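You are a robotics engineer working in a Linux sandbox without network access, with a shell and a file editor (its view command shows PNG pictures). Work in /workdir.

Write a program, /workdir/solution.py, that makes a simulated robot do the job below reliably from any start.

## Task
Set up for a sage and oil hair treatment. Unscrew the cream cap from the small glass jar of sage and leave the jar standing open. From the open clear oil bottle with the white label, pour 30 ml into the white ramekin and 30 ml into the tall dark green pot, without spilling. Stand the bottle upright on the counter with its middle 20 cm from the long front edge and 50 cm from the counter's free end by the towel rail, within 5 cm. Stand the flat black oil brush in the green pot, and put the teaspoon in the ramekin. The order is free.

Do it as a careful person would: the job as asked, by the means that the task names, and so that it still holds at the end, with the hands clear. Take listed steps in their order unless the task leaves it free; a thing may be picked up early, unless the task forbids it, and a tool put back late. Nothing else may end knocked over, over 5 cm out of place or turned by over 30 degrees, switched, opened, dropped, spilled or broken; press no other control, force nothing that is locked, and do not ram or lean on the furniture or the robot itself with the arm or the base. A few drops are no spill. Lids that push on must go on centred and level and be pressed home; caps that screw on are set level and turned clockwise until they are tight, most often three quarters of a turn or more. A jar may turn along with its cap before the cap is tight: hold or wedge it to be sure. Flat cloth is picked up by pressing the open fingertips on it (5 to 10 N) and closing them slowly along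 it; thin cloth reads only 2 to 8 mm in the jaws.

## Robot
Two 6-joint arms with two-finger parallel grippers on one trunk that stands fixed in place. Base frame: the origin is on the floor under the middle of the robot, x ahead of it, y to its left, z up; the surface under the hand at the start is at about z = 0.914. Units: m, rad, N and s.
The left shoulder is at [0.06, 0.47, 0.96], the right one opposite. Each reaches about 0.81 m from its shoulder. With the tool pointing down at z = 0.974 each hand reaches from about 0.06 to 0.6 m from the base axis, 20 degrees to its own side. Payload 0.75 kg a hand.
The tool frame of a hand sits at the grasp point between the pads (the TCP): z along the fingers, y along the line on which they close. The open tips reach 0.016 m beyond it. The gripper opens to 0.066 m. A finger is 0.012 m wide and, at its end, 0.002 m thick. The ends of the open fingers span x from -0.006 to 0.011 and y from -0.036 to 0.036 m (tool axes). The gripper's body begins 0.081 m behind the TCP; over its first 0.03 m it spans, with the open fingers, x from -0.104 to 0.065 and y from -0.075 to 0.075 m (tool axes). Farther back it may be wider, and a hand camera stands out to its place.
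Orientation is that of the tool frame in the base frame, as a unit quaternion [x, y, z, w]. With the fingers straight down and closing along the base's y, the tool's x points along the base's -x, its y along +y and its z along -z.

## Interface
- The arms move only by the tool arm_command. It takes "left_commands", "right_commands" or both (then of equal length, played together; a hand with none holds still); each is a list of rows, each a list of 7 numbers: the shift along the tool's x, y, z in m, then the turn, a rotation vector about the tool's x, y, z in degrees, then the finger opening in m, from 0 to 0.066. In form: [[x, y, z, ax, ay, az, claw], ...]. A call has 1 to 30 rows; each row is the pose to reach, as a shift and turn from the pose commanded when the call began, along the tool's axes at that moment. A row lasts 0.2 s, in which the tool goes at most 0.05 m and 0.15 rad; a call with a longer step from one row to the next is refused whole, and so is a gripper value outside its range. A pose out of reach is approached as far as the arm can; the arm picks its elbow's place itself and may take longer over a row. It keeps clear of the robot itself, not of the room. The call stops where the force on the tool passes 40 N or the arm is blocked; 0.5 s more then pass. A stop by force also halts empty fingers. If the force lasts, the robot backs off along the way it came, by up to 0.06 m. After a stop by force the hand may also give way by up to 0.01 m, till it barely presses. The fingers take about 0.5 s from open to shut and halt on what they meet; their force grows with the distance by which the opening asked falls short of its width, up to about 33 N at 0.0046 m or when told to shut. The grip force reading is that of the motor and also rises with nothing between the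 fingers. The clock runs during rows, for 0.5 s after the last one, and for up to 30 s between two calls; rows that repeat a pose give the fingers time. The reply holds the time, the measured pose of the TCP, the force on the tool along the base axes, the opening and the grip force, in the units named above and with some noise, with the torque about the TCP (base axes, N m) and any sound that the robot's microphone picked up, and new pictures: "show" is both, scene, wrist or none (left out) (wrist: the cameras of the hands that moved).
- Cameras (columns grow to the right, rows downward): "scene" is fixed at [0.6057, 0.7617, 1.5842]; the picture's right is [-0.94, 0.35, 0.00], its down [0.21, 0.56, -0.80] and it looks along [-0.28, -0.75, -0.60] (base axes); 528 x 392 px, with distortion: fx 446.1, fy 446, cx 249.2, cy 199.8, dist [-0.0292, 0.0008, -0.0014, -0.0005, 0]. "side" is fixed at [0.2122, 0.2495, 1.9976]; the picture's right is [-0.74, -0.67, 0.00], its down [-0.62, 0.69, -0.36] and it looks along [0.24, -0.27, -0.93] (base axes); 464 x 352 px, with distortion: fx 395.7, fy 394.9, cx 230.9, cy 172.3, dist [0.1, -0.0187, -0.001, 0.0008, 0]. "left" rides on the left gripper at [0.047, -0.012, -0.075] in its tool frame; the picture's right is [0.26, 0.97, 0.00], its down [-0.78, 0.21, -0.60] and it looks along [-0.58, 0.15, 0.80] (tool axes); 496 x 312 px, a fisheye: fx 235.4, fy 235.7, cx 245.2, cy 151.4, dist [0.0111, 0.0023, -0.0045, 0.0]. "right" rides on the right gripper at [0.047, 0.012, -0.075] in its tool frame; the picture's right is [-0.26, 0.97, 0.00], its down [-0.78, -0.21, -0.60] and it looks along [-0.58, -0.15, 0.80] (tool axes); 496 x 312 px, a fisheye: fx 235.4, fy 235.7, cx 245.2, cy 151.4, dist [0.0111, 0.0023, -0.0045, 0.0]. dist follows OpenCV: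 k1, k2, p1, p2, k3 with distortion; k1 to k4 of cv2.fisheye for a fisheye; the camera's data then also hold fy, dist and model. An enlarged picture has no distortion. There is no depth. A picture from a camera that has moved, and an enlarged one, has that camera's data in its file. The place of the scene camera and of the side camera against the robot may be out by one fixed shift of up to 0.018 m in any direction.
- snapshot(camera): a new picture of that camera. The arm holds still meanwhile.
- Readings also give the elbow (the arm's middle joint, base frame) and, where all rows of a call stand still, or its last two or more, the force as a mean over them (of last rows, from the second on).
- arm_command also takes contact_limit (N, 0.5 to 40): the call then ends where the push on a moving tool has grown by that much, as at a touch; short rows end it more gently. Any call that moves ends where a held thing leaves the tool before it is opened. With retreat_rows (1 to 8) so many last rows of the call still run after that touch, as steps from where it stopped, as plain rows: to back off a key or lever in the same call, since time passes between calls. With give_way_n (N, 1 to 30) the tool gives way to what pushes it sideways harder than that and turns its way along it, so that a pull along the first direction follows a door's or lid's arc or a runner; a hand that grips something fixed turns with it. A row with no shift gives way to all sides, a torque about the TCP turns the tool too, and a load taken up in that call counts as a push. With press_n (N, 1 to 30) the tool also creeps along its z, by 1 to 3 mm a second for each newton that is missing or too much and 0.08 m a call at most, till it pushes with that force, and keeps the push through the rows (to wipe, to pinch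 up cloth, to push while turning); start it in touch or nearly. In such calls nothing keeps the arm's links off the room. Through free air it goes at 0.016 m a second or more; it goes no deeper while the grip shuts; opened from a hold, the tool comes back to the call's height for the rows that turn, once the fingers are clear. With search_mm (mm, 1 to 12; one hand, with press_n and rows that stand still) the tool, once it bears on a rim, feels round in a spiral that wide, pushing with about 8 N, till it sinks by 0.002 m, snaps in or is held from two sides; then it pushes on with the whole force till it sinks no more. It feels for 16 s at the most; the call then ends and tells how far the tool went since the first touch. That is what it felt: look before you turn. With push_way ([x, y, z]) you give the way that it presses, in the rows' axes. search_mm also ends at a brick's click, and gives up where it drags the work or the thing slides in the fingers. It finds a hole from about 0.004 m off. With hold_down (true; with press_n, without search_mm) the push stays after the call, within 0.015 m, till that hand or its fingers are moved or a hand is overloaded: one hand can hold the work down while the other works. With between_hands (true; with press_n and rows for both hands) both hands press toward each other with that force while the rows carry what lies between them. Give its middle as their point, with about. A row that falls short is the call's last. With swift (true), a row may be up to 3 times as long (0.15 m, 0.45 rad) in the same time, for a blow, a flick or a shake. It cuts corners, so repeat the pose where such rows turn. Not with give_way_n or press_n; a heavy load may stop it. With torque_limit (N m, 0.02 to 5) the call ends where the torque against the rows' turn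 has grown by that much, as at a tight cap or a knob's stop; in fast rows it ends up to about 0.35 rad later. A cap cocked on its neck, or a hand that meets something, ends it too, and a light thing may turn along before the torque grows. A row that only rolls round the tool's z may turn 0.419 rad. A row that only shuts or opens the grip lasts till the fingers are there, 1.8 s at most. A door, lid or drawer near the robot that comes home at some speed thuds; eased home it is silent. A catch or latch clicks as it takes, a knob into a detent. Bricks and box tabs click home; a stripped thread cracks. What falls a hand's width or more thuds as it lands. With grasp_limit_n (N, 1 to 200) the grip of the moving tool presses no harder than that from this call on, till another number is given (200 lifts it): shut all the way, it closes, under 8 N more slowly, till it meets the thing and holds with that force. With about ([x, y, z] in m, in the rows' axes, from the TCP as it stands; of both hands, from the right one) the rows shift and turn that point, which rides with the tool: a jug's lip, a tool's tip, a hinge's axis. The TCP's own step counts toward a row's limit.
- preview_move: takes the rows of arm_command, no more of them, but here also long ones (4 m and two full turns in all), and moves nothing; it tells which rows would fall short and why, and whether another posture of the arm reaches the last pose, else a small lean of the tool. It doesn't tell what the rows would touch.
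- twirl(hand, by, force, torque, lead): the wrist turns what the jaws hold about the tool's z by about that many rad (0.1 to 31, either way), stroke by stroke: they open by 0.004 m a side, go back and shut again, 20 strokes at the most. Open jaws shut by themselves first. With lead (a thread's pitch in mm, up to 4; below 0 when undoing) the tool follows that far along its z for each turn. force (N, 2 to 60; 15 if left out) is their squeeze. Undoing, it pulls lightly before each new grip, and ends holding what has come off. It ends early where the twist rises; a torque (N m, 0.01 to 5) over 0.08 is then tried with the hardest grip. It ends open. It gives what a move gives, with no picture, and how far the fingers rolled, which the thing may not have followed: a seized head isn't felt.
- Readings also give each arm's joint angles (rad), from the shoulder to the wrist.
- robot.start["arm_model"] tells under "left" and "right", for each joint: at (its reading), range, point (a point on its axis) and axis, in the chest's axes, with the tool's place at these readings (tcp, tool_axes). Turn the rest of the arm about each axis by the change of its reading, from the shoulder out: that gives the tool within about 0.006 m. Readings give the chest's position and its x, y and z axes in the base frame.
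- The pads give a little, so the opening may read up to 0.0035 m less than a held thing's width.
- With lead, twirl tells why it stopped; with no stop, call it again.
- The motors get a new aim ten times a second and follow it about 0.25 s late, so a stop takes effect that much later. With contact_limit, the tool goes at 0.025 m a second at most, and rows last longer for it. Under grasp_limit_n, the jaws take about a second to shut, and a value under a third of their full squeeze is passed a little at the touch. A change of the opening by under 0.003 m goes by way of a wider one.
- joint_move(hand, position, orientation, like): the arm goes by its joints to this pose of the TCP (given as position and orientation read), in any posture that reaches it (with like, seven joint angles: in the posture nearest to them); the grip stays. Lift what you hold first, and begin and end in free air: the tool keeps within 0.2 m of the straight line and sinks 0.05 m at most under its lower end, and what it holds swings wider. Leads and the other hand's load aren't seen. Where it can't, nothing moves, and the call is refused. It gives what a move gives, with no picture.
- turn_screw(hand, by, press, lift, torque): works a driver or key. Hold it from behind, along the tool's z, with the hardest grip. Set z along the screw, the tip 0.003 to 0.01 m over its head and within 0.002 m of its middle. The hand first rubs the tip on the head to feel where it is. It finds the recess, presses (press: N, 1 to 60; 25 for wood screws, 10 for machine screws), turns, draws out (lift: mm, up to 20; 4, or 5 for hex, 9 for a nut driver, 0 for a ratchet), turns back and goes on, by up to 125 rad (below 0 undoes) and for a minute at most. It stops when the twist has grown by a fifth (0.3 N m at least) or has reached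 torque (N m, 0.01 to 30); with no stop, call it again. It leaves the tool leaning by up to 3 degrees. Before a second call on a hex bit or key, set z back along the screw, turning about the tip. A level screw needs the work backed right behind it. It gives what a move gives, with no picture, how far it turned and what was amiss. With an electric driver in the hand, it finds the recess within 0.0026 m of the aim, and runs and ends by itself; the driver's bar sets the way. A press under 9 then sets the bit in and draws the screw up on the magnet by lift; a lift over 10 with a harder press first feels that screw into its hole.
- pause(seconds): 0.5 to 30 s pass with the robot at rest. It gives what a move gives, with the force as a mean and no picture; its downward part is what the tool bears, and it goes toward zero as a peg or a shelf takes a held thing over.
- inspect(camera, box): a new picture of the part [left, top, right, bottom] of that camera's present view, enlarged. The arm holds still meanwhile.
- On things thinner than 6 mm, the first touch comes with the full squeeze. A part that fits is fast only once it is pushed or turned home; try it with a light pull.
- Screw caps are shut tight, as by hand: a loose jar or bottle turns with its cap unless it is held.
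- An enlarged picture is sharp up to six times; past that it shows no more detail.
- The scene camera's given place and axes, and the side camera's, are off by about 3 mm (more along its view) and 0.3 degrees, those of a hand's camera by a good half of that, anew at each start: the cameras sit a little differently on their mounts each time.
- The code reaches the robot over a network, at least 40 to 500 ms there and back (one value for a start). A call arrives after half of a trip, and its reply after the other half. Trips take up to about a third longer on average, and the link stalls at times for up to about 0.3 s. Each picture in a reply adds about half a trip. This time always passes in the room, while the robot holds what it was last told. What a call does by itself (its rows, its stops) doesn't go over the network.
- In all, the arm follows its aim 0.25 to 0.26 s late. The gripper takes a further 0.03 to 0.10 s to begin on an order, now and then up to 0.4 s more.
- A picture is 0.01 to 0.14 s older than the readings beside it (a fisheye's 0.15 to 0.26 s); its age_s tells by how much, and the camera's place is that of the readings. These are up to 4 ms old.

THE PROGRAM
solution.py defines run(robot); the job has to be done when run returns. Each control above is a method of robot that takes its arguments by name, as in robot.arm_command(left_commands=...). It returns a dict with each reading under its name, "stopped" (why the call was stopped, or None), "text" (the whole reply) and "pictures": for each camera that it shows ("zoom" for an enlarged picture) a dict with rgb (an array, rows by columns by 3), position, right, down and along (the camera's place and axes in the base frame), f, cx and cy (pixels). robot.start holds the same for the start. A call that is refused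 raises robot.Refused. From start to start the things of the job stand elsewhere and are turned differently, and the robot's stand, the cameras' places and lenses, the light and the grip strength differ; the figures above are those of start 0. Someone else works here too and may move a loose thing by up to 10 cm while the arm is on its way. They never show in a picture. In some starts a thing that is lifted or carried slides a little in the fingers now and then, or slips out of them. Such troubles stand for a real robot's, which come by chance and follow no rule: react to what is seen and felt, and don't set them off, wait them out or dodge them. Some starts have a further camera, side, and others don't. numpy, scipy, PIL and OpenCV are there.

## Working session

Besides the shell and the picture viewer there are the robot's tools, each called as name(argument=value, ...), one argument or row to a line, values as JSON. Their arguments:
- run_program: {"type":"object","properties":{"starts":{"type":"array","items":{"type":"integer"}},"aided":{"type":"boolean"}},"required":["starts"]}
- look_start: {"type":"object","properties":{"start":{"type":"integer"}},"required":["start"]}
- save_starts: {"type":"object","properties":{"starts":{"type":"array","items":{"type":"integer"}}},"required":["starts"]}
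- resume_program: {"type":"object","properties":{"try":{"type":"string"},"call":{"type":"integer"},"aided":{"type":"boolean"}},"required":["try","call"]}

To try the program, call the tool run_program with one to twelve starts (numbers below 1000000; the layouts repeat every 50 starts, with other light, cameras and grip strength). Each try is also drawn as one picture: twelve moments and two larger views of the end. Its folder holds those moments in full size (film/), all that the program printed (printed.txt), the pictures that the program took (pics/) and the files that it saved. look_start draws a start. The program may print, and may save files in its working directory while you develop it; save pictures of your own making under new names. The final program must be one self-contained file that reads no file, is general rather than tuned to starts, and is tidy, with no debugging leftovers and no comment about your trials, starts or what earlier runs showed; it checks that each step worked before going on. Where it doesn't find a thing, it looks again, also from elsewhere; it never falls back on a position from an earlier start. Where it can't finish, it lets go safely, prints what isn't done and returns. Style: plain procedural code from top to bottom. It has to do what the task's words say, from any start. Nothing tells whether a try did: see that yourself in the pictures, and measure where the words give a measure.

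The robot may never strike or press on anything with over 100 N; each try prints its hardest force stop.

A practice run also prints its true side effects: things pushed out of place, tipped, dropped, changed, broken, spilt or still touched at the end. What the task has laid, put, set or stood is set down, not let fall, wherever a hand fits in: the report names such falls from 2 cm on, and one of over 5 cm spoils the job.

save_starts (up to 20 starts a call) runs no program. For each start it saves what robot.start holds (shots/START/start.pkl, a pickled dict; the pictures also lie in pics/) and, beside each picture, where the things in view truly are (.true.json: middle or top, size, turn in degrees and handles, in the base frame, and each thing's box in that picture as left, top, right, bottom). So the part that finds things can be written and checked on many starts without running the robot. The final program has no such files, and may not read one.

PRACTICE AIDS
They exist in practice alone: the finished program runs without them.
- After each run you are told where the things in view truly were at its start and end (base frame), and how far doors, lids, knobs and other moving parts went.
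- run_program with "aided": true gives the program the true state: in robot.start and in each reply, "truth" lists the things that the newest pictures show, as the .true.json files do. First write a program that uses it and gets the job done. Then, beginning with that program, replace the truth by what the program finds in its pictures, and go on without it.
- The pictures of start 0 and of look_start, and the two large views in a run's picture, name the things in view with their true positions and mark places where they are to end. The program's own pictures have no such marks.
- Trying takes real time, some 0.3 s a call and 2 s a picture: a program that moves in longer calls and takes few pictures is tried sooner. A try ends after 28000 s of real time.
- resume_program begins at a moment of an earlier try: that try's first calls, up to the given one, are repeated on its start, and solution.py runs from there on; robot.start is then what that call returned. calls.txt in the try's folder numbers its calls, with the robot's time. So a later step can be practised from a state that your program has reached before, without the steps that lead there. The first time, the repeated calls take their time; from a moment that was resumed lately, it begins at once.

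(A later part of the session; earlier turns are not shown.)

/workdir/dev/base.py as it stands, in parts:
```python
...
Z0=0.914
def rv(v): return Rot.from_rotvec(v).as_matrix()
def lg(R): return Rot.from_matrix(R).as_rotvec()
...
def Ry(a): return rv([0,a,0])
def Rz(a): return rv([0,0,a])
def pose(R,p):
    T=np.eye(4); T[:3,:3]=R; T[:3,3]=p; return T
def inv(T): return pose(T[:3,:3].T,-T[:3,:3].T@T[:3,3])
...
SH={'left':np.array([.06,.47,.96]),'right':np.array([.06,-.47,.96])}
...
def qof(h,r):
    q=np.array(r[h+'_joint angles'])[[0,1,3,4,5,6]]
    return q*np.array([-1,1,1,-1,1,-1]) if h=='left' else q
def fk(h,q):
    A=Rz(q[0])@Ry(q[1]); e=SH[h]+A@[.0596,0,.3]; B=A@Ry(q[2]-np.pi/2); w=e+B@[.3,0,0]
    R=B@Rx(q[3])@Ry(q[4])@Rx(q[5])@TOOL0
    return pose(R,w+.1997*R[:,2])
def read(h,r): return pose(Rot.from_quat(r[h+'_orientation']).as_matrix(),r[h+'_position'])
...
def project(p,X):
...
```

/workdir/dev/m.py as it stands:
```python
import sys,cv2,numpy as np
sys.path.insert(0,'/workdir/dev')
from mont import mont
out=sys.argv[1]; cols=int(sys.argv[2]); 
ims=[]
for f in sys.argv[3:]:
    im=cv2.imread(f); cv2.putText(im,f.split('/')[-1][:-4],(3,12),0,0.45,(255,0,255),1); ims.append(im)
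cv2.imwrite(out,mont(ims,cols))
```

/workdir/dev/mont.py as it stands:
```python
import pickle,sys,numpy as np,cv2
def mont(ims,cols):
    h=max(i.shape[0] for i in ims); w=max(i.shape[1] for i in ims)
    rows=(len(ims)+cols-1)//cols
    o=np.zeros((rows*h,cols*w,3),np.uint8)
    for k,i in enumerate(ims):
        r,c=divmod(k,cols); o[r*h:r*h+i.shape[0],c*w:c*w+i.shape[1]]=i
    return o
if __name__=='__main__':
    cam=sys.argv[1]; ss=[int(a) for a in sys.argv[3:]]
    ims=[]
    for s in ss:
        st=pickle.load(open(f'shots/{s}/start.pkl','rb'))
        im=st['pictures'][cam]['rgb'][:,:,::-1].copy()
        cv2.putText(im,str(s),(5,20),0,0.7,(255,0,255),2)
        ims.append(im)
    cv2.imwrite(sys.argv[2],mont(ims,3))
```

run_program(
  starts=[0,3],
  aided=true,
)

```text
start 0: the program ran to its end; ended at 80 s after 46 calls; force stops 0; side effects: none; picture: runs/006_start0/film.png
truly, at the start (base frame, m): sage jar middle [0.553, -0.291, 0.961], turned 159.0 degrees; coconut oil bottle middle [0.503, -0.215, 0.984], turned 53.0 degrees; oil dish middle [0.494, -0.027, 0.937], turned -139.0 degrees; brush pot middle [0.404, 0.085, 0.964], turned -174.0 degrees; counter front top [0.435, -0.45, 0.914], turned -180.0 degrees; oil brush middle [0.515, 0.261, 0.918], turned -8.0 degrees; teaspoon middle [0.348, -0.034, 0.921], turned -179.0 degrees; spice jar lid middle [0.553, -0.291, 1.005], turned 159.0 degrees
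truly, at the end (base frame, m): sage jar middle [0.553, -0.291, 0.961], turned 159.0 degrees; coconut oil bottle middle [0.503, -0.215, 0.984], turned 53.0 degrees; oil dish middle [0.494, -0.027, 0.937], turned -139.0 degrees; brush pot middle [0.404, 0.085, 0.964], turned -174.0 degrees; counter front top [0.435, -0.45, 0.914], turned -180.0 degrees; oil brush middle [0.515, 0.261, 0.918], turned -8.0 degrees; teaspoon middle [0.348, -0.034, 0.921], turned -179.0 degrees; spice jar lid middle [0.553, -0.291, 1.005], turned 159.0 degrees
truly, parts that move: pink clip lever turns from 0 (shut) to 34 (open) degrees: -0 at the start, -0 to -0 on the way, -0 at the end; teal clip lever turns from 0 (shut) to 34 (open) degrees: -0 at the start, -0 to -0 on the way, -0 at the end; black clip lever turns from 0 (shut) to 34 (open) degrees: -0 at the start, -0 to -0 on the way, -0 at the end; curling iron clamp turns from 0 (shut) to 24 (open) degrees: -0 at the start, -0 to -0 on the way, -0 at the end; top end chest drawer slides from 0 (shut) to 455 (open) mm: 0 at the start, 0 to 0 on the way, 0 at the end
8
right 0.3 0.35 90 0 0 [-45.5 -88.5  -6.3] [-0.18  0.78 -8.96] [1.3, 2.4, -10.7] [-0.1  0.1 -0.2] 38.8
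left 0.35 0.35 90 0 0 [-2.1  0.   1.3] [0.13 0.09 0.33] [-10.3, 5.3, -9.6] [0.  0.  0.4] 42.2
left 0.4 0.2 90 0 0 [-0.3  0.9 -0.2] [ 0.43 -0.15  0.42] [-17.0, 15.4, -17.1] [-0.5 -0.3  0.1] 44.3
left 0.4 0.2 90 40 0 [-0.4  0.4 -0.1] [ 0.46 -0.22 -0.29] [-7.8, 6.5, -4.0] [ 0.  -0.2 -0.3] 46.3
left 0.4 0.2 90 -40 0 [ 0.3 -2.1 -2.6] [0.48 0.05 0.22] [7.7, -7.6, 10.8] [ 0.5  0.3 -0.2] 49.5
left 0.4 0.2 90 -90 0 [ 0.6 -1.4 -2.1] [ 0.71 -0.16  0.25] [-2.2, 1.9, -1.4] [-0.5 -0.3  0.1] 52.0
left 0.4 0.2 90 0 0 [ 0.3 -1.8 -2.9] [ 0.62  0.03 -0.34] [8.1, -5.8, 8.7] [0.3 0.4 0.1] 55.6
left 0.4 0.05 90 0 0 [  2.2 106.6  -5.4] [ 0.72 -0.09  9.07] [6.9, -5.9, 7.5] [ 0.2  0.3 -0.1] 56.9
left 0.45 0.0 70 0 0 [ 11.6 110.9 -20.3] [1.96 1.07 8.93] [22.9, -20.8, 15.2] [-0.7 -0.2 -0.3] 58.3
left 0.5 0.2 70 0 0 [-20.6 118.8 -13.9] [0.61 1.32 8.97] [17.7, -7.2, 10.4] [-0.1 -0.2  0.6] 60.6
left 0.5 0.2 50 0 0 [-22.1 119.8 -12. ] [0.62 1.4  9.03] [14.6, -6.7, 7.8] [ 0.4  0.1 -0.1] 62.0
left 0.5 0.2 50 0 60 [-22.3 120.3 -11.5] [0.6  1.13 9.1 ] [14.9, -5.4, 6.8] [0.3 0.1 0.3] 64.6
left 0.5 0.2 50 0 -60 [-22.4 120.9 -11.2] [0.64 1.   8.79] [2.6, -1.1, -3.5] [0.  0.1 0.1] 69.0
left 0.5 0.2 50 0 0 [-22.4 120.8 -10.6] [0.52 1.05 9.03] [6.3, -2.3, -0.5] [ 0.   0.2 -0.5] 71.7
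left 0.4 0.3 110 0 0 [-40.7 104.   -1.3] [-0.35 -0.7   8.95] [-13.1, 0.8, -9.1] [-0.2  0.   0.6] 74.4
left 0.3 0.2 90 0 0 [-19.1  89.5  -5.8] [0.9 0.6 9.1] [11.3, -8.3, 7.3] [-0.1 -0.2  0.2] 76.2
left 0.3 0.35 90 0 0 [-43.4  87.3  -7.2] [0.27 0.64 8.73] [2.8, -2.7, -7.9] [0.4 0.1 0.1] 78.2
clock: 78.2
left_position: [0.2566, 0.4373, 1.1428]
left_orientation: [0.155, 0.988, 0.001, -0.006]
left_contact_force: [2.8, -2.7, -7.9]
left_wrist_torque: [0.02, -0.34, 0.04]
left_finger_gap: 0.066
left_finger_force: 0.2
left_joint angles: [0.166, -0.476, 0.0, 1.747, -0.002, 1.883, -0.147]
left_elbow: [-0.0237, 0.4845, 1.254]
right_position: [0.2329, -0.556, 1.1581]
right_orientation: [0.08, 0.997, 0.002, 0.003]
right_contact_force: [-0.8, 0.6, 0.0]
right_wrist_torque: [0.01, 0.0, -0.01]
right_finger_gap: 0.0657
right_finger_force: 0.0
right_joint angles: [-0.468, -0.49, 0.0, 1.703, 0.007, 1.925, -0.305]
right_elbow: [-0.0186, -0.4297, 1.251]
left joints allow a turn about the tool's z of: [2.793, -3.142]
chest position: [-0.0, -0.0001, 0.9599]
chest axes: [[1.0, 0.0, 0.0], [0.0, 1.0, 0.0], [0.0, 0.0, 1.0]]
t 219.88252711296082

start 3: the program ran to its end; ended at 87 s after 46 calls; force stops 0; side effects: none; picture: runs/006_start3/film.png
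truly, at the start (base frame, m): sage jar middle [0.559, -0.31, 0.961], turned -1.0 degrees; coconut oil bottle middle [0.543, -0.194, 0.984], turned 64.0 degrees; oil dish middle [0.598, -0.019, 0.937], turned -166.0 degrees; brush pot middle [0.598, 0.219, 0.964], turned -21.0 degrees; counter front top [0.485, -0.45, 0.914], turned -180.0 degrees; oil brush middle [0.465, 0.187, 0.918], turned 89.0 degrees; teaspoon middle [0.403, -0.072, 0.921], turned -11.0 degrees; spice jar lid middle [0.559, -0.31, 1.005], turned -1.0 degrees
truly, at the end (base frame, m): sage jar middle [0.559, -0.31, 0.961], turned -1.0 degrees; coconut oil bottle middle [0.543, -0.194, 0.984], turned 64.0 degrees; oil dish middle [0.598, -0.019, 0.937], turned -166.0 degrees; brush pot middle [0.598, 0.219, 0.964], turned -21.0 degrees; counter front top [0.485, -0.45, 0.914], turned -180.0 degrees; oil brush middle [0.465, 0.187, 0.918], turned 89.0 degrees; teaspoon middle [0.403, -0.072, 0.921], turned -11.0 degrees; spice jar lid middle [0.559, -0.31, 1.005], turned -1.0 degrees
truly, parts that move: pink clip lever turns from 0 (shut) to 34 (open) degrees: -0 at the start, -0 to -0 on the way, -0 at the end; black clip lever turns from 0 (shut) to 34 (open) degrees: -0 at the start, -0 to -0 on the way, -0 at the end; teal clip lever turns from 0 (shut) to 34 (open) degrees: -0 at the start, -0 to -0 on the way, -0 at the end; top end chest drawer slides from 0 (shut) to 455 (open) mm: 0 at the start, 0 to 0 on the way, 0 at the end; curling iron clamp turns from 0 (shut) to 24 (open) degrees: -0 at the start, -0 to -0 on the way, -0 at the end
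ight 0.3 0.35 90 0 0 [-44.4 -85.   -6.5] [-0.27  0.64 -8.51] [1.8, 2.1, -6.6] [-0.   0.2  0.4] 43.4
left 0.35 0.35 90 0 0 [-0.9  0.1  0.8] [0.31 0.4  0.22] [-9.9, 5.8, -9.2] [-0.1  0.2 -0.4] 47.1
left 0.4 0.2 90 0 0 [1.1 1.  0.1] [ 0.36 -0.01  0.64] [-16.4, 13.0, -15.6] [-0.2  0.   0.1] 49.3
left 0.4 0.2 90 40 0 [ 1.2 -0.9 -0.3] [ 0.35 -0.22 -0.06] [1.7, -1.1, 5.4] [-0.4  0.1  0.7] 51.5
left 0.4 0.2 90 -40 0 [ 1.1 -1.8 -1.9] [0.56 0.14 0.22] [0.3, -0.7, 1.8] [ 0.   0.3 -0.2] 54.8
left 0.4 0.2 90 -90 0 [ 1.4 -1.1 -2.7] [0.77 0.25 0.25] [-4.4, 4.2, -3.3] [-0.   0.1  0.1] 57.4
left 0.4 0.2 90 0 0 [ 0.8 -1.4 -2. ] [ 0.58  0.28 -0.19] [-10.0, 7.8, -8.6] [-0.1  0.3  0.2] 61.2
left 0.4 0.05 90 0 0 [ -0.5 107.4  -4.6] [0.92 0.32 9.17] [-9.2, 9.4, -7.3] [-0.   0.2 -0.2] 62.4
left 0.45 0.0 70 0 0 [  7.8 110.4 -22.4] [2.28 1.69 8.82] [7.4, -6.8, -0.2] [ 0.1  0.4 -0.8] 63.9
left 0.5 0.2 70 0 0 [-19.5 119.5 -12.8] [0.8  1.5  8.87] [17.7, -6.6, 10.4] [0.1 0.1 0. ] 66.3
left 0.5 0.2 50 0 0 [-20.7 118.7 -11.4] [0.79 1.24 9.11] [14.2, -5.8, 7.5] [-0.2 -0.6 -0.5] 67.9
left 0.5 0.2 50 0 60 [-20.9 118.8 -11.3] [0.72 1.17 8.96] [7.4, -2.9, 1.6] [-0.1 -0.6  0.2] 70.7
left 0.5 0.2 50 0 -60 [-21.6 118.6 -10.4] [0.82 1.   8.58] [6.7, -2.5, 1.0] [ 0.2 -0.3  0.2] 75.4
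left 0.5 0.2 50 0 0 [-21.9 118.9 -10.8] [0.59 1.29 9.03] [5.0, -2.6, -1.7] [-0.2  0.2  0.4] 78.2
left 0.4 0.3 110 0 0 [-40.1 102.5  -2. ] [-0.18 -0.86  8.8 ] [-7.4, 1.3, -5.4] [ 0.3  0.2 -0.1] 81.0
left 0.3 0.2 90 0 0 [-18.1  88.7  -5.7] [1.11 0.51 8.96] [9.6, -8.4, 7.1] [-0.1  0.4 -0.1] 83.0
left 0.3 0.35 90 0 0 [-42.8  86.8  -5.5] [0.35 0.98 9.19] [1.3, -2.0, -7.9] [ 0.3  0.1 -0.2] 85.1
clock: 85.1
left_position: [0.2572, 0.4368, 1.1445]
left_orientation: [0.151, 0.988, 0.001, -0.009]
left_contact_force: [1.3, -2.0, -7.9]
left_wrist_torque: [0.0, -0.38, 0.1]
left_finger_gap: 0.0659
left_finger_force: 0.0
left_joint angles: [0.169, -0.469, 0.0, 1.737, -0.003, 1.892, -0.136]
left_elbow: [-0.0218, 0.4845, 1.2553]
right_position: [0.2349, -0.5535, 1.158]
right_orientation: [0.077, 0.997, 0.003, 0.003]
right_contact_force: [-2.0, 1.4, 0.0]
right_wrist_torque: [0.02, -0.02, 0.01]
right_finger_gap: 0.0661
right_finger_force: 0.1
right_joint angles: [-0.454, -0.487, 0.0, 1.702, 0.009, 1.925, -0.297]
right_elbow: [-0.0193, -0.4332, 1.2509]
left joints allow a turn about the tool's z of: [2.793, -3.142]
chest position: [-0.0001, 0.0002, 0.96]
chest axes: [[1.0, 0.0, 0.0], [0.0, 1.0, 0.0], [0.0, 0.0, 1.0]]
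t 230.29621243476868
```

```bash
cd /workdir; ls runs/006_start0 | head; python3 - <<'E'
import pickle
L=pickle.load(open('runs/006_start0/log.pkl','rb'))
for e in L['log']:
    if e['kind']=='move':
        t=e['r']['text']; extra=[l for l in t.split('\n') if not l.startswith(('left_','right_','chest','clock'))]
        if any('allow' not in l for l in extra): print(extra, [k for k in e['r'] if not k.startswith(('left_','right_','chest','clock'))])
E
ls runs/006_start0/pics/*.png | tr '\n' ' ' | sed 's#runs/006_start0/pics/##g'; python3 dev/m.py v/m1.png 3 $(ls runs/006_start0/pics/0*_right.png | sed -n '2,13p')
```

```text
calls.txt
film
film.png
log.pkl
pics
printed.txt
solution.py
['right hand out of reach, approached as far as the arm can: row 2 (row 2: joint 5 at its end (1 is at the shoulder); short by 0.008 m and 0.017 rad)', "right joints allow a turn about the tool's z of: [2.967, -2.967]"] ['stopped', 'text', 'right hand out of reach, approached as far as the arm can', "right joints allow a turn about the tool's z of", 'truth']
['left hand out of reach, approached as far as the arm can: row 2 (row 2: joint 5 at its end (1 is at the shoulder); short by 0.008 m and 0.017 rad)', "left joints allow a turn about the tool's z of: [2.967, -2.967]"] ['stopped', 'text', 'left hand out of reach, approached as far as the arm can', "left joints allow a turn about the tool's z of", 'truth']
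000_left.png 000_right.png 000_scene.png 000_side.png 001_zoom.png 002_zoom.png 003_zoom.png 004_zoom.png 005_zoom.png 006_zoom.png 007_zoom.png 008_zoom.png 009_zoom.png 010_zoom.png 011_zoom.png 012_zoom.png 013_right.png 014_right.png 016_right.png 017_right.png 019_right.png 020_right.png 022_right.png 023_right.png 024_right.png 025_right.png 027_right.png 028_right.png 030_right.png 031_right.png 033_right.png 034_right.png 037_left.png 038_left.png 039_left.png 041_left.png 042_left.png 044_left.png 045_left.png 046_left.png 048_left.png 049_left.png 050_left.png 052_left.png 053_left.png 055_left.png 056_left.png 057_left.png 
```

View /workdir/v/m1.png

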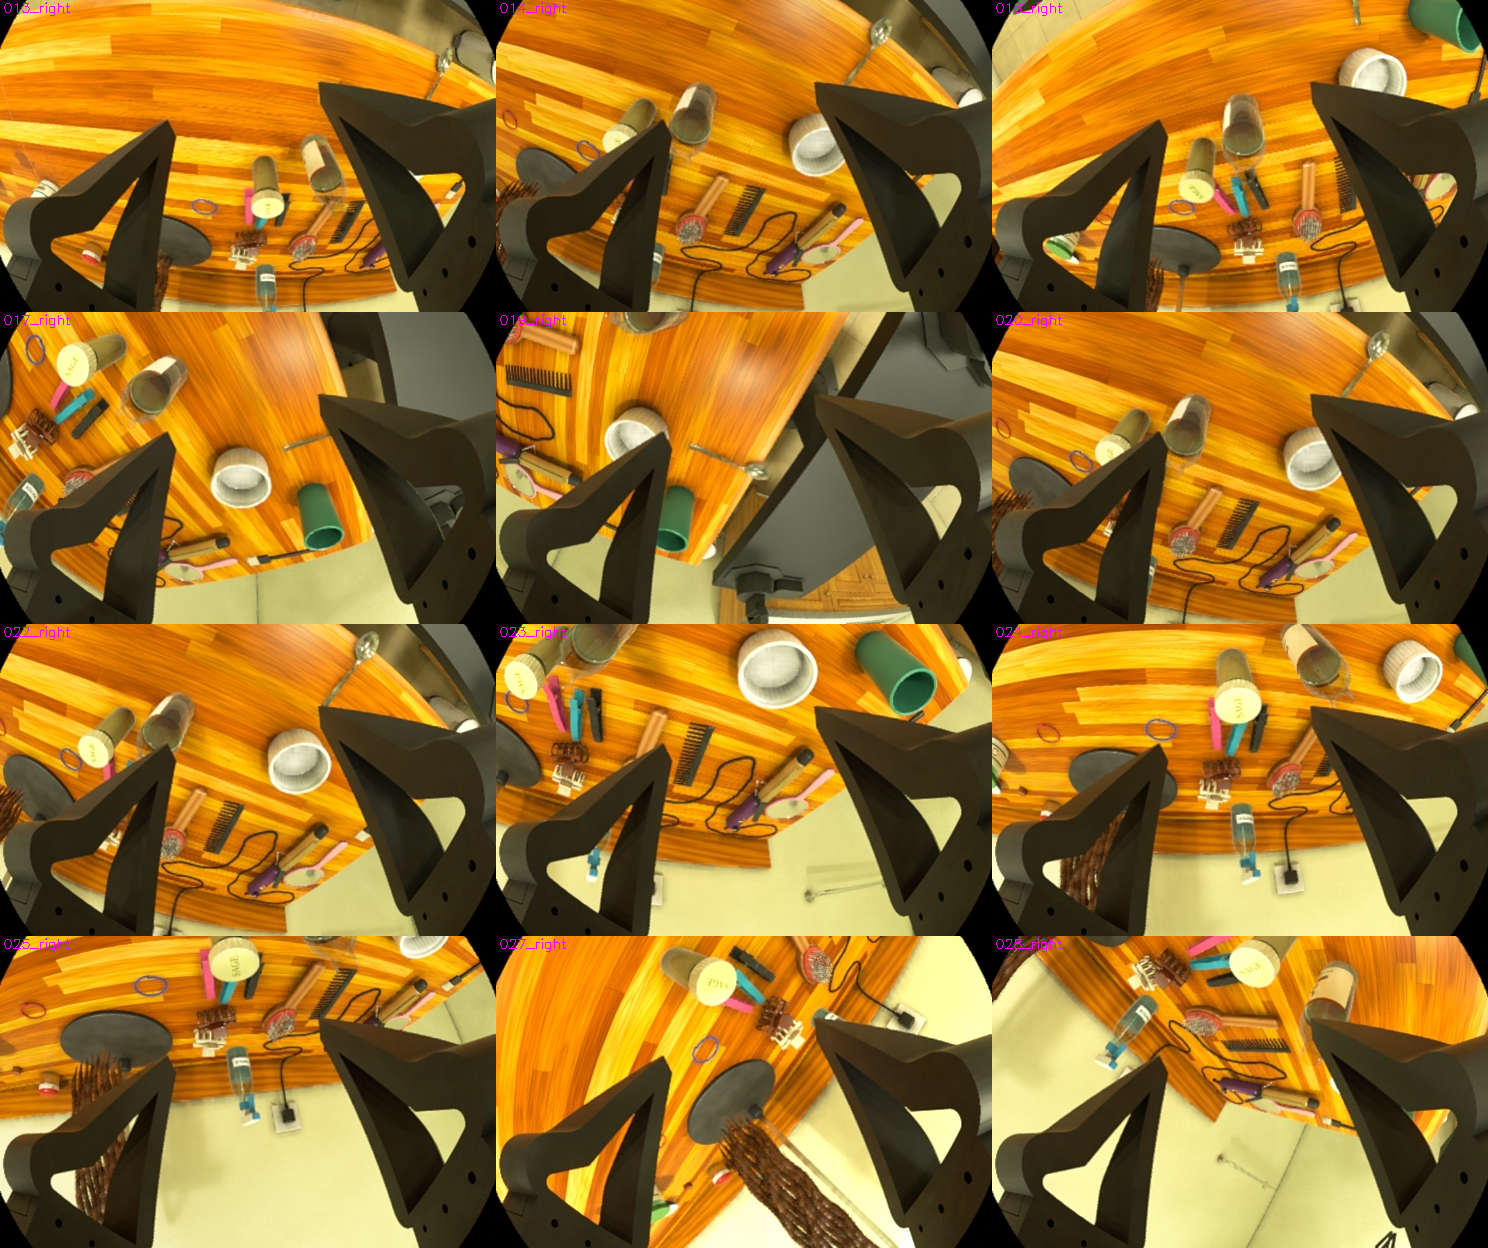

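```bash
cd /workdir; cat > dev/loc.py <<'E'
from base import *
RES=.001; X0,Y0,NX,NY=.15,-.85,800,1400
def campose(p): return pose(Rot.from_matrix(np.stack([p['right'],p['down'],p['along']],1)).as_matrix(),p['position'])
def withpose(p,C): return dict(p,position=C[:3,3],right=C[:3,0],down=C[:3,1],along=C[:3,2])
def grid(k=1,z=Z0,sl=None):
    xs=X0+RES*(np.arange(NX//k)*k+(k-1)/2); ys=Y0+RES*(np.arange(NY//k)*k+(k-1)/2)
    G=np.stack([*np.meshgrid(xs,ys,indexing='ij'),np.full((len(xs),len(ys)),z)],-1)
    return G if sl is None else G[sl]
def warp(p,G,img=None):
    img=p['rgb'] if img is None else img
    uv=project(p,G).astype(np.float32); h,w=img.shape[:2]
    d=G-p['position']; dist=np.linalg.norm(d,axis=-1); z=d@p['along']
    ok=(uv[...,0]>1)&(uv[...,0]<w-2)&(uv[...,1]>1)&(uv[...,1]<h-2)&(z>.3*dist)
    gsd=dist**2/p['f']/np.abs(d[...,2])
    return cv2.remap(img,uv[...,0],uv[...,1],cv2.INTER_LINEAR),ok,gsd
def wood(rgb):
    c=cv2.GaussianBlur(rgb.astype(np.float32),(0,0),.8); r,g,b=c[...,0],c[...,1],c[...,2]
    return (r>75)&(b<.55*r)&(g<.97*r)&(b<.72*g)&((r-b)>60)
def bandpass(v,m,s):
    m=m.astype(np.float32); B=lambda a,s: cv2.GaussianBlur(a,(0,0),s)
    lo=B(v*m,s)/(B(m,s)+1e-4); hi=B(v*m,s*4)/(B(m,s*4)+1e-4); d=(lo-hi)*m
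    return d/np.sqrt(B(d*d,s*8)/(B(m,s*8)+1e-4)+.03**2)
def mosaic(pics):
    G=grid(); acc=np.zeros((NX,NY,3),np.float32); W=np.zeros((NX,NY),np.float32)
    for p in pics:
        im,ok,gsd=warp(p,G); w=np.minimum(cv2.distanceTransform(ok.astype(np.uint8),cv2.DIST_L2,3)/20,1)*(.001/gsd)**4
        acc+=im*w[...,None]; W+=w
    return acc/(W[...,None]+1e-12),W>0
class Map:
    def __init__(s,rgb,ok):
        s.rgb=rgb; m=ok&wood(rgb); m=cv2.erode(m.astype(np.uint8),np.ones((5,5)))>0
        v=np.log(rgb[...,1]+10); s.lv={}
        for k in (4,2,1):
            vk=cv2.resize(v,None,fx=1/k,fy=1/k,interpolation=cv2.INTER_AREA); mk=cv2.resize(m.astype(np.float32),None,fx=1/k,fy=1/k,interpolation=cv2.INTER_AREA)>.9
            s.lv[k]=(bandpass(vk,mk,1.2),mk,grid(k))
def localize(M,p,C,search=True,verbose=False):
    m0=cv2.erode(wood(p['rgb']).astype(np.uint8),np.ones((5,5))).astype(np.float32)
    src=np.dstack([np.log(p['rgb'][...,1].astype(np.float32)+10),m0])
    def view(C,k,sl):
        G=M.lv[k][2][sl]; im,ok,gsd=warp(withpose(p,C),G,srcs[k])
        m=ok&(im[...,1]>.9)&(gsd<.0015+.0012*k)
        return bandpass(np.ascontiguousarray(im[...,0]),m,1.2),m,G,gsd
    hgt=C[2,3]-Z0
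    srcs={k:cv2.GaussianBlur(src,(0,0),max(.3,.4*k*RES*p['f']/hgt/1.3)) for k in (4,2,1)}
    _,m,_,_=view(C,4,(slice(None),slice(None)))
    if m.sum()<150: return C,0,0
    ii,jj=np.nonzero(m); box=np.array([max(ii.min()-4,0),min(ii.max()+5,NX//4),max(jj.min()-4,0),min(jj.max()+5,NY//4)])*4
    sl={k:(slice(box[0]//k,box[1]//k),slice(box[2]//k,box[3]//k)) for k in (4,2,1)}
    if search:
        n=12; F,Mk,_=M.lv[4]; b=box//4
        Fp=np.pad(F,n)[b[0]:b[1]+2*n,b[2]:b[3]+2*n]; best=(-1e9,C)
        for w in np.radians([[a,b_,c] for a in(-4,0,4) for b_ in(-4,0,4) for c in(-4,0,4)]):
            Ct=pose(rv(w)@C[:3,:3],C[:3,3]); f,m,_,_=view(Ct,4,sl[4])
            S=cv2.matchTemplate(Fp,f,cv2.TM_CCORR)/np.sqrt((f*f).sum()+1e-6); i,j=np.unravel_index(S.argmax(),S.shape)
            if S[i,j]>best[0]:
                Ct[:2,3]+=np.array([i-n,j-n])*4*RES; best=(S[i,j],Ct)
        C=best[1]
    for k,its in ((4,10),(2,5),(1,3)):
        F,Mk=M.lv[k][0][sl[k]],M.lv[k][1][sl[k]]
        for it in range(its):
            f,m,G,gsd=view(C,k,sl[k]); m=cv2.erode((m&Mk).astype(np.uint8),np.ones((3,3)))>0
            if m.sum()<100: return C,0,0
            gx,gy=np.gradient((f+F)/2,k*RES); d=G[m]-C[:3,3]; g=np.stack([gx[m],gy[m]],1)
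            g=np.c_[g,-(g*d[:,:2]).sum(1)/d[:,2]]; J=np.c_[g,np.cross(d,g)]; e=f[m]-F[m]
            w=1/(1+(e/.6)**2); H=(J*w[:,None]).T@J
            x=np.linalg.solve(H+np.diag([1e2]*3+[10]*3),(J*w[:,None]).T@e)
            C=pose(rv(x[3:])@C[:3,:3],C[:3,3]+x[:3])
            if np.abs(x).max()<1e-4*k: break
        cc=np.corrcoef(f[m],F[m])[0,1]
        if verbose: print(k,it,round(cc,2),m.sum())
    return C,cc,m.sum()*k*k
E
cat > dev/a1.py <<'E'
import sys; sys.path.insert(0,'dev')
from loc import *
np.set_printoptions(suppress=True,precision=1,linewidth=200)
L=pickle.load(open(sys.argv[1]+'/log.pkl','rb'))
maps={}
for cam in ('side','scene'):
    pics=[e['pics']['zoom'] for e in L['log'] if e['kind']=='zoom' and e['cam']==cam]+[L['start']['pictures'][cam]]
    maps[cam]=Map(*mosaic(pics)); cv2.imwrite(f'v/map_{cam}.png',maps[cam].rgb[::-1,::-1,::-1])
out=[]
for e in L['log']:
    if e['kind']=='move' and e['pics']:
        h=e['h']; p=e['pics'][h]; C0=campose(p); T=read(h,e['r']); s=f"{h[0]} {np.degrees(qof(h,e['r'])).round()}"
        for cam in maps:
            t=time.time(); C,cc,n=localize(maps[cam],p,C0); Tt=C@inv(C0)@T
            s+=f" | {cc:.2f} {n//1000:3d} dp {(Tt[:3,3]-T[:3,3])*1000} dr {np.degrees(lg(T[:3,:3].T@Tt[:3,:3]))}"
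            out.append((h,cam,qof(h,e['r']),T,Tt,cc,n))
        print(s)
pickle.dump(out,open(sys.argv[1]+'/loc.pkl','wb')); print(time.time()-t)
E
python3 dev/a1.py runs/006_start0; python3 -c "
import cv2,numpy as np
cv2.imwrite('v/m1.png',cv2.resize(np.vstack([cv2.imread('v/map_side.png'),cv2.imread('v/map_scene.png')]),None,fx=.7,fy=.7,interpolation=cv2.INTER_AREA))"
```

```text
r [ 23.  -7.  80.  -0. 107.   0.] | 0.87 118 dp [ 2.1 -2.6 -0.6] dr [-0.1 -1.2 -0.1] | 0.76 114 dp [ 0.5 -8.   0. ] dr [-0.  -1.4 -0.3]
r [ 39.  22.  41.  -0. 117.   0.] | 0.91 103 dp [ 1.2 -1.6 -1. ] dr [-0.1 -1.1 -0.2] | 0.81  83 dp [-0.2 -6.3  0.3] dr [-0.  -1.1 -0.3]
r [ 39.  22.  42.  -1. 116.  40.] | 0.87 107 dp [ 2.9 -0.3 -0.3] dr [-0.8 -0.8 -0.5] | 0.82  97 dp [ 1.5 -5.2  0.7] dr [-0.8 -0.9 -0.6]
r [ 39.  22.  42.  -1. 116. -40.] | 0.87  76 dp [ 1.2 -0.2 -1. ] dr [ 0.7 -1.   0. ] | 0.78  66 dp [-0.3 -5.1 -0.1] dr [ 0.8 -1.  -0.1]
r [ 39.  22.  42.  -1. 117. -90.] | 0.83  79 dp [ 0.3 -1.6 -1. ] dr [ 1.3 -0.2 -0.3] | 0.76  67 dp [-0.6 -6.9  0.3] dr [ 1.3 -0.2 -0.4]
r [ 39.  22.  42.  -1. 116.  -0.] | 0.90 102 dp [ 2.1  0.  -0.8] dr [-0.1 -1.2 -0.5] | 0.80  82 dp [ 0.8 -4.8  0.5] dr [-0.  -1.2 -0.6]
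r [ 43.  33.  23.  -1. 124.   0.] | 0.88  96 dp [ 2.9 -7.1  1.8] dr [-0.  -1.3  0.4] | 0.78  76 dp [  1.6 -11.5   3.3] dr [-0.  -1.3  0.3]
r [ 42.  33.  28.  -1. 101.   0.] | 0.84  63 dp [1.9 0.4 2.7] dr [ 0.  -0.4 -0.1] | 0.80  61 dp [ 0.2 -3.5  1.9] dr [-0.1 -1.  -0.4]
r [20.  6. 69.  1. 87. -3.] | 0.87  72 dp [ 2.5 -3.  -0.6] dr [ 0.1 -1.7 -0.3] | 0.78  62 dp [ 2.3 -8.   1. ] dr [-0.  -1.6 -0.4]
r [19. -7. 91.  3. 58. -4.] | 0.90  30 dp [ 2.7 -2.2 -0.7] dr [ 0.6 -1.6 -0.3] | 0.89  29 dp [ 1.9 -8.3  5.3] dr [-0.1 -1.2 -0.2]
r [19. -8. 92.  3. 57. 55.] | 0.87  67 dp [ 3.7 -3.7  3.4] dr [-0.9 -0.8 -0.3] | 0.79  54 dp [ 2.8 -8.7  4.5] dr [-1.  -0.8 -0.4]
r [ 19.  -8.  92.   3.  57. -65.] | 0.64  43 dp [ 3.2 -2.5  1.9] dr [ 1.1 -0.4  0.2] | 0.62  42 dp [ 2.3 -8.1  2. ] dr [ 1.1 -1.   0.1]
r [19. -8. 92.  3. 57. -5.] | 0.91  29 dp [ 2.2 -3.3 -1.4] dr [ 0.5 -1.8 -0.4] | 0.88  28 dp [ 1.2 -9.6  4.1] dr [-0.2 -1.4 -0.4]
r [ 13.   5.  69.  -2. 125.  -5.] | 0.85 121 dp [ 2.7 -3.1 -2.3] dr [-0.  -1.3 -0.3] | 0.75 109 dp [ 1.5 -9.  -1.5] dr [ 0.  -1.5 -0.5]
r [ 39. -14.  98.  -0.  96.   0.] | 0.87  90 dp [ 1.3 -1.8 -0.8] dr [-0.2 -1.   0. ] | 0.80  90 dp [-0.2 -7.4  0.5] dr [-0.2 -1.  -0.1]
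r [  9. -28. 100.   0. 108.  -8.] | 0.66  88 dp [ 1.7  0.3 -4.2] dr [ 0.5 -1.6 -0.2] | 0.72  76 dp [  0.8 -10.1   0.5] dr [-0.3 -1.5 -0.9]
l [-23.  -7.  80.   0. 107.  -1.] | 0.90  47 dp [0.3 2.9 3.5] dr [3.4 0.7 2.9] | 0.82  50 dp [-3.  -0.5  3.9] dr [3.3 0.4 2.9]
l [-39.  21.  43.   0. 116.  -0.] | 0.93  79 dp [2.6 5.4 3.8] dr [3.3 0.5 3.7] | 0.90  79 dp [-0.1  2.   4.7] dr [3.2 0.3 3.6]
l [-39.  21.  43.   1. 116. -40.] | 0.90  76 dp [1.7 5.2 3.4] dr [1.9 2.4 4.1] | 0.83  72 dp [-0.8  0.4  4.4] dr [1.9 2.3 4. ]
l [-39.  22.  42.   1. 116.  40.] | 0.93  79 dp [3.6 2.9 3.6] dr [ 2.8 -1.9  3.4] | 0.93  76 dp [ 1.5 -0.8  4.9] dr [ 2.8 -1.9  3.3]
l [-39.  22.  42.   1. 116.  90.] | 0.88  70 dp [2.7 2.6 2.7] dr [ 0.5 -3.9  3.6] | 0.89  67 dp [ 0.3 -2.1  4.2] dr [ 0.5 -3.7  3.5]
l [-39.  22.  42.   1. 116.   0.] | 0.93  79 dp [3.  4.5 3.8] dr [3.3 0.4 3.9] | 0.91  79 dp [0.4 1.  4.7] dr [3.2 0.3 3.8]
l [-43.  35.  21.   1. 125.  -0.] | 0.93  78 dp [2.6 7.1 7.4] dr [2.9 0.1 4.3] | 0.91  75 dp [0.2 3.4 8.5] dr [2.8 0.  4.2]
l [-42.  33.  30.   1. 100.  -0.] | 0.93  80 dp [2.4 6.2 2.7] dr [3.3 0.9 2.9] | 0.92  73 dp [0.4 2.6 3.3] dr [3.2 0.7 2.8]
l [-19.   6.  69.  -1.  86.   3.] | 0.91  46 dp [2.8 2.4 1.9] dr [3.5 0.4 2. ] | 0.90  46 dp [ 0.5 -0.5  2.6] dr [3.5 0.2 1.9]
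l [-19.  -7.  92.  -3.  57.   5.] | 0.89  17 dp [ 4.3  5.3 -0.5] dr [ 2.5 -0.1  0.6] | 0.87  17 dp [1.8 1.  0. ] dr [ 2.2 -0.2  0.5]
l [-19.  -7.  92.  -3.  57.  64.] | 0.95  47 dp [5.  4.1 2.3] dr [ 1.5 -2.5 -0. ] | 0.95  46 dp [2.9 0.8 3.8] dr [ 1.4 -2.4 -0.1]
l [-19.  -8.  92.  -3.  57. -55.] | 0.93  19 dp [ 3.3  2.  -0.4] dr [0.5 2.1 0.5] | 0.86  20 dp [ 1.1 -0.2  1. ] dr [0.5 2.1 0.5]
l [-19.  -8.  92.  -3.  57.   5.] | 0.90  15 dp [ 4.5  7.7 -2.7] dr [ 2.9 -0.6 -0. ] | 0.87  15 dp [ 2.5  4.5 -0.3] dr [ 2.9 -0.5 -0.2]
l [-13.   5.  69.   2. 125.   5.] | 0.73  30 dp [ -1.5 -17.6   6.2] dr [1.2 0.4 1.8] | 0.82  29 dp [-1.  -1.9  2.7] dr [ 3.2 -0.5  4.1]
l [-39. -13.  98.   0.  96.  -0.] | 0.94  44 dp [0.6 3.3 1.7] dr [3.7 0.2 2.5] | 0.87  44 dp [-2.  -0.3  4.3] dr [3.7 0.5 2.3]
l [-10. -27. 100.   0. 108.   8.] | 0.69  12 dp [ -4.6 -24.3   2.5] dr [ 0.9 -0.1  1.4] | 0.79  12 dp [-4.8 -8.3 -3.9] dr [ 3.1 -1.3  3.1]
0.34512805938720703[ WARN:0@1.033] global loadsave.cpp:1063 imwrite_ Unsupported depth image for selected encoder is fallbacked to CV_8U.
```

View /workdir/v/m1.png

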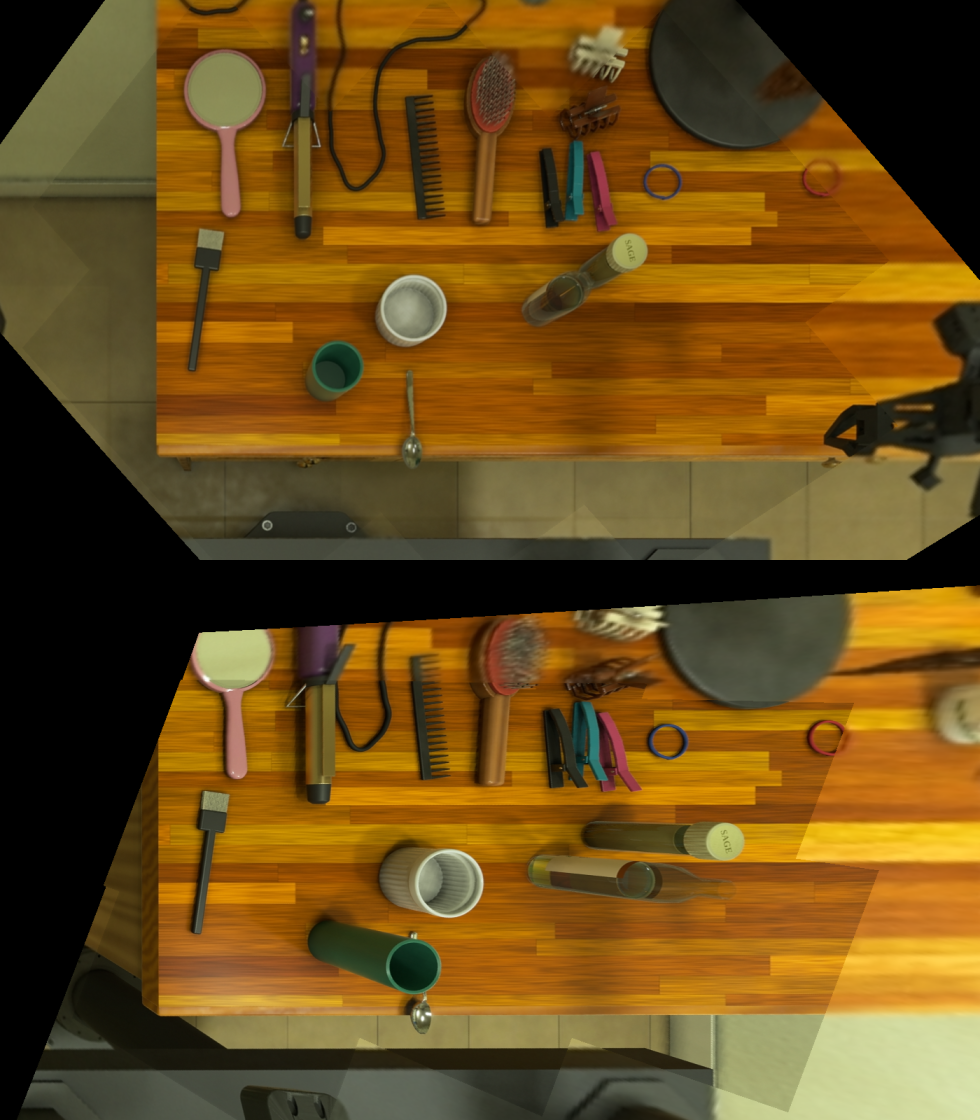

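```bash
cd /workdir; python3 dev/a1.py runs/006_start3 2>/dev/null | cut -c1-90 | awk 'NR%2==1'; cat > dev/a2.py <<'E'
import sys; sys.path.insert(0,'dev')
from loc import *
from scipy.optimize import least_squares
np.set_printoptions(suppress=True,precision=1,linewidth=200)
def torque(h,q):
    def U(q):
        A=Rz(q[0])@Ry(q[1]); e=A@[.0596,0,.3]; B=A@Ry(q[2]-np.pi/2); w=e+B@[.3,0,0]; T=fk(h,q)
        return .8*e[2]/2+.9*(e[2]+w[2])/2+.9*((T@[-.01,0,-.11,1])[2]-.96)
    return np.array([(U(q+d*1e-4)-U(q))/1e-4*9.8 for d in np.eye(6)])
for run in sys.argv[1:]:
  D=pickle.load(open(run+'/loc.pkl','rb'))
  for h in SH:
    d=[e for e in D if e[0]==h and e[1]=='side' and e[5]>.8 and e[6]>35000]
    tq=[torque(h,e[2]) for e in d]
    for mode in (0,1,2):
        def res(x):
            o=[]
            for e,t in zip(d,tq):
                dq=x[:6]+(mode>0)*x[12:18]*t
                T=pose(np.eye(3),x[6:9])@fk(h,e[2]+dq)@inv(fk(h,e[2]))@e[3]@pose(rv(x[9:12]),x[18:21]*(mode>1))
                o.append(np.r_[(T[:3,3]-e[4][:3,3])*1000,np.degrees(lg(T[:3,:3].T@e[4][:3,:3]))*4])
            return np.r_[np.concatenate(o),x[:6]/.1,x[6:9]/.01,x[9:12]/.01,x[12:18]/.03,x[18:21]/.01]
        s=least_squares(res,np.zeros(21)); x=s.x; r=s.fun[:len(d)*6].reshape(-1,6)
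        print(run[-2:],h,mode,len(d),'off',np.degrees(x[:6]),'t',x[6:9]*1000,'tool',np.degrees(x[9:12]),x[18:21]*1000,'k',np.degrees(x[12:18]),'rms',np.sqrt((r**2).mean(0))/[1,1,1,4,4,4])
E
python3 dev/a2.py runs/006_start0 runs/006_start3
```

```text
r [ 22.  -7.  80.  -0. 107.   0.] | 0.80  90 dp [ 0.1 -1.5  1.6] dr [ 0.4  1.7 -2.3] | 0.6
r [ 39.  21.  43.  -0. 116.  40.] | 0.87 110 dp [ 3.  -3.   2.6] dr [ 1.3  1.3 -2.8] | 0.8
r [ 39.  22.  42.  -1. 116. -90.] | 0.84  62 dp [ 1.3 -5.3  2.9] dr [-1.8 -0.1 -2.5] | 0.8
r [ 43.  35.  20.  -1. 123.   0.] | 0.88  95 dp [ 1.3 -3.2 -2.3] dr [ 0.2  2.9 -2.6] | 0.8
r [20.  7. 69.  1. 86. -3.] | 0.91  88 dp [ 1.7 -0.2  1.3] dr [ 0.   1.8 -2.8] | 0.87  83 
r [19. -7. 91.  3. 57. 55.] | 0.88  73 dp [ 2.6 -1.6 -0.5] dr [ 1.7  0.8 -2.9] | 0.90  68 
r [19. -7. 91.  3. 57. -5.] | 0.84  38 dp [ 1.1 -2.2 -4.2] dr [ 0.1  1.3 -2.9] | 0.81  33 
r [ 40. -13.  97.  -0.  97.   1.] | 0.84  67 dp [ 3.2 -3.4  3.4] dr [-0.2  2.2 -2.3] | 0.6
l [-23.  -6.  80.   0. 107.  -0.] | 0.83  42 dp [-1.7 -2.5  6.4] dr [ 7.  -1.8 -2.2] | 0.7
l [-39.  22.  42.   1. 117. -40.] | 0.91  83 dp [-1.2  2.4  5.2] dr [ 6.6  2.9 -0.7] | 0.9
l [-39.  22.  42.   1. 117.  90.] | 0.91  61 dp [-1.6  0.9  5.6] dr [-2.  -6.7 -1.4] | 0.9
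l [-43.  34.  21.   1. 125.  -1.] | 0.90  92 dp [ 1.5  7.8 16.2] dr [ 6.4 -3.7 -0.7] | 0.9
l [-19.   7.  69.  -1.  86.   3.] | 0.86  52 dp [1.6 1.2 7.2] dr [ 6.9 -2.4 -4.2] | 0.88  
l [-19.  -7.  91.  -3.  57.  64.] | 0.95  35 dp [1.2 7.3 9.8] dr [-0.  -5.4 -8.1] | 0.95  
l [-19.  -7.  91.  -3.  57.   5.] | 0.79  10 dp [2.5 7.7 7.7] dr [ 4.8 -2.9 -7.5] | 0.82  
l [-39. -13.  97.   0.  97.  -0.] | 0.83  33 dp [-5.4 -3.   4.8] dr [ 7.6 -2.1 -3.1] | 0.7
0.35489606857299805
t0 left 0 11 off [ 0.7 -0.3  0.8 -3.9  0.3  2.8] t [9.1 8.  4.9] tool [-0.3 -0.3  0. ] [0. 0. 0.] k [0. 0. 0. 0. 0. 0.] rms [0.9 1.2 1.1 0.1 0.2 0.2]
t0 left 1 11 off [ 0.8 -0.2  0.2 -3.9  0.3  2.8] t [8.7 8.1 4.8] tool [-0.3 -0.2  0. ] [0. 0. 0.] k [ 0.   0.  -0.1  0.5 -0.1  0.1] rms [0.9 1.1 1.1 0.1 0.2 0.2]
t0 left 2 11 off [ 0.8 -0.2 -0.3 -3.9  0.5  2.8] t [7.7 6.7 4.6] tool [-0.3 -0.3  0. ] [0.2 2.2 0.2] k [ 0.   0.  -0.2 -0.5  0.   0.2] rms [0.7 0.7 1.  0.1 0.2 0.2]
t0 right 0 12 off [-0.1 -0.1 -0.1  0.2 -1.  -0.2] t [-0.3 -3.6 -1.8] tool [ 0.1  0.  -0. ] [0. 0. 0.] k [0. 0. 0. 0. 0. 0.] rms [0.9 1.9 1.  0.  0.3 0.3]
t0 right 1 12 off [-0.1  0.1  0.5  0.2 -1.1 -0.2] t [-0.7 -3.8 -1.1] tool [ 0.1  0.  -0. ] [0. 0. 0.] k [0.  0.  0.1 1.  0.2 0.4] rms [0.8 1.9 1.  0.1 0.3 0.3]
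t0 right 2 12 off [-0.1 -0.2  0.3  0.1 -1.1 -0.2] t [-0.6 -4.1  0.9] tool [ 0.1 -0.  -0. ] [-0.9  0.5  2.5] k [ 0.   0.   0.1  0.4 -0.2  0.4] rms [0.5 1.9 0.9 0.  0.3 0.3]
t3 left 0 10 off [ 1.7 -0.9  1.8 -7.4 -3.  -2.4] t [ 1.  13.9  7.5] tool [-0. -0. -0.] [0. 0. 0.] k [0. 0. 0. 0. 0. 0.] rms [0.8 1.5 3.  0.2 0.6 0.3]
t3 left 1 10 off [ 2.  -0.4 -4.1 -7.4 -2.1 -2.3] t [-1.8 13.3  5.6] tool [-0.   0.1 -0. ] [0. 0. 0.] k [-0.  -0.  -1.2  0.4  1.2 -0. ] rms [0.9 1.4 2.9 0.2 0.5 0.4]
t3 left 2 10 off [ 1.9 -0.3 -4.7 -7.5 -1.9 -2.4] t [-1.9 12.7  3.2] tool [-0.   0.1 -0. ] [-0.2  1.2 -1.7] k [ 0.  -0.  -1.3 -0.5  1.6 -0. ] rms [0.9 1.3 2.9 0.2 0.5 0.4]
t3 right 0 14 off [-0.1  0.2 -0.2 -0.2  2.  -2.7] t [5.8 1.4 2.3] tool [ 0.1 -0.1 -0. ] [0. 0. 0.] k [0. 0. 0. 0. 0. 0.] rms [0.8 1.1 1.5 0.1 0.4 0.2]
t3 right 1 14 off [-0.  -0.1  0.7 -0.2  2.  -2.6] t [7.  1.5 1.8] tool [ 0.1 -0.1 -0. ] [0. 0. 0.] k [-0.  -0.   0.2 -0.6 -0.4  0.4] rms [0.8 1.1 1.5 0.2 0.3 0.2]
t3 right 2 14 off [-0.  -0.2  0.1 -0.2  2.2 -2.7] t [ 8.1  0.5 -2.2] tool [ 0.1 -0.1 -0. ] [-0.4  1.6 -3.3] k [-0.  -0.   0.1 -0.4  0.1  0.4] rms [0.6 0.8 1.4 0.2 0.3 0.2]
```

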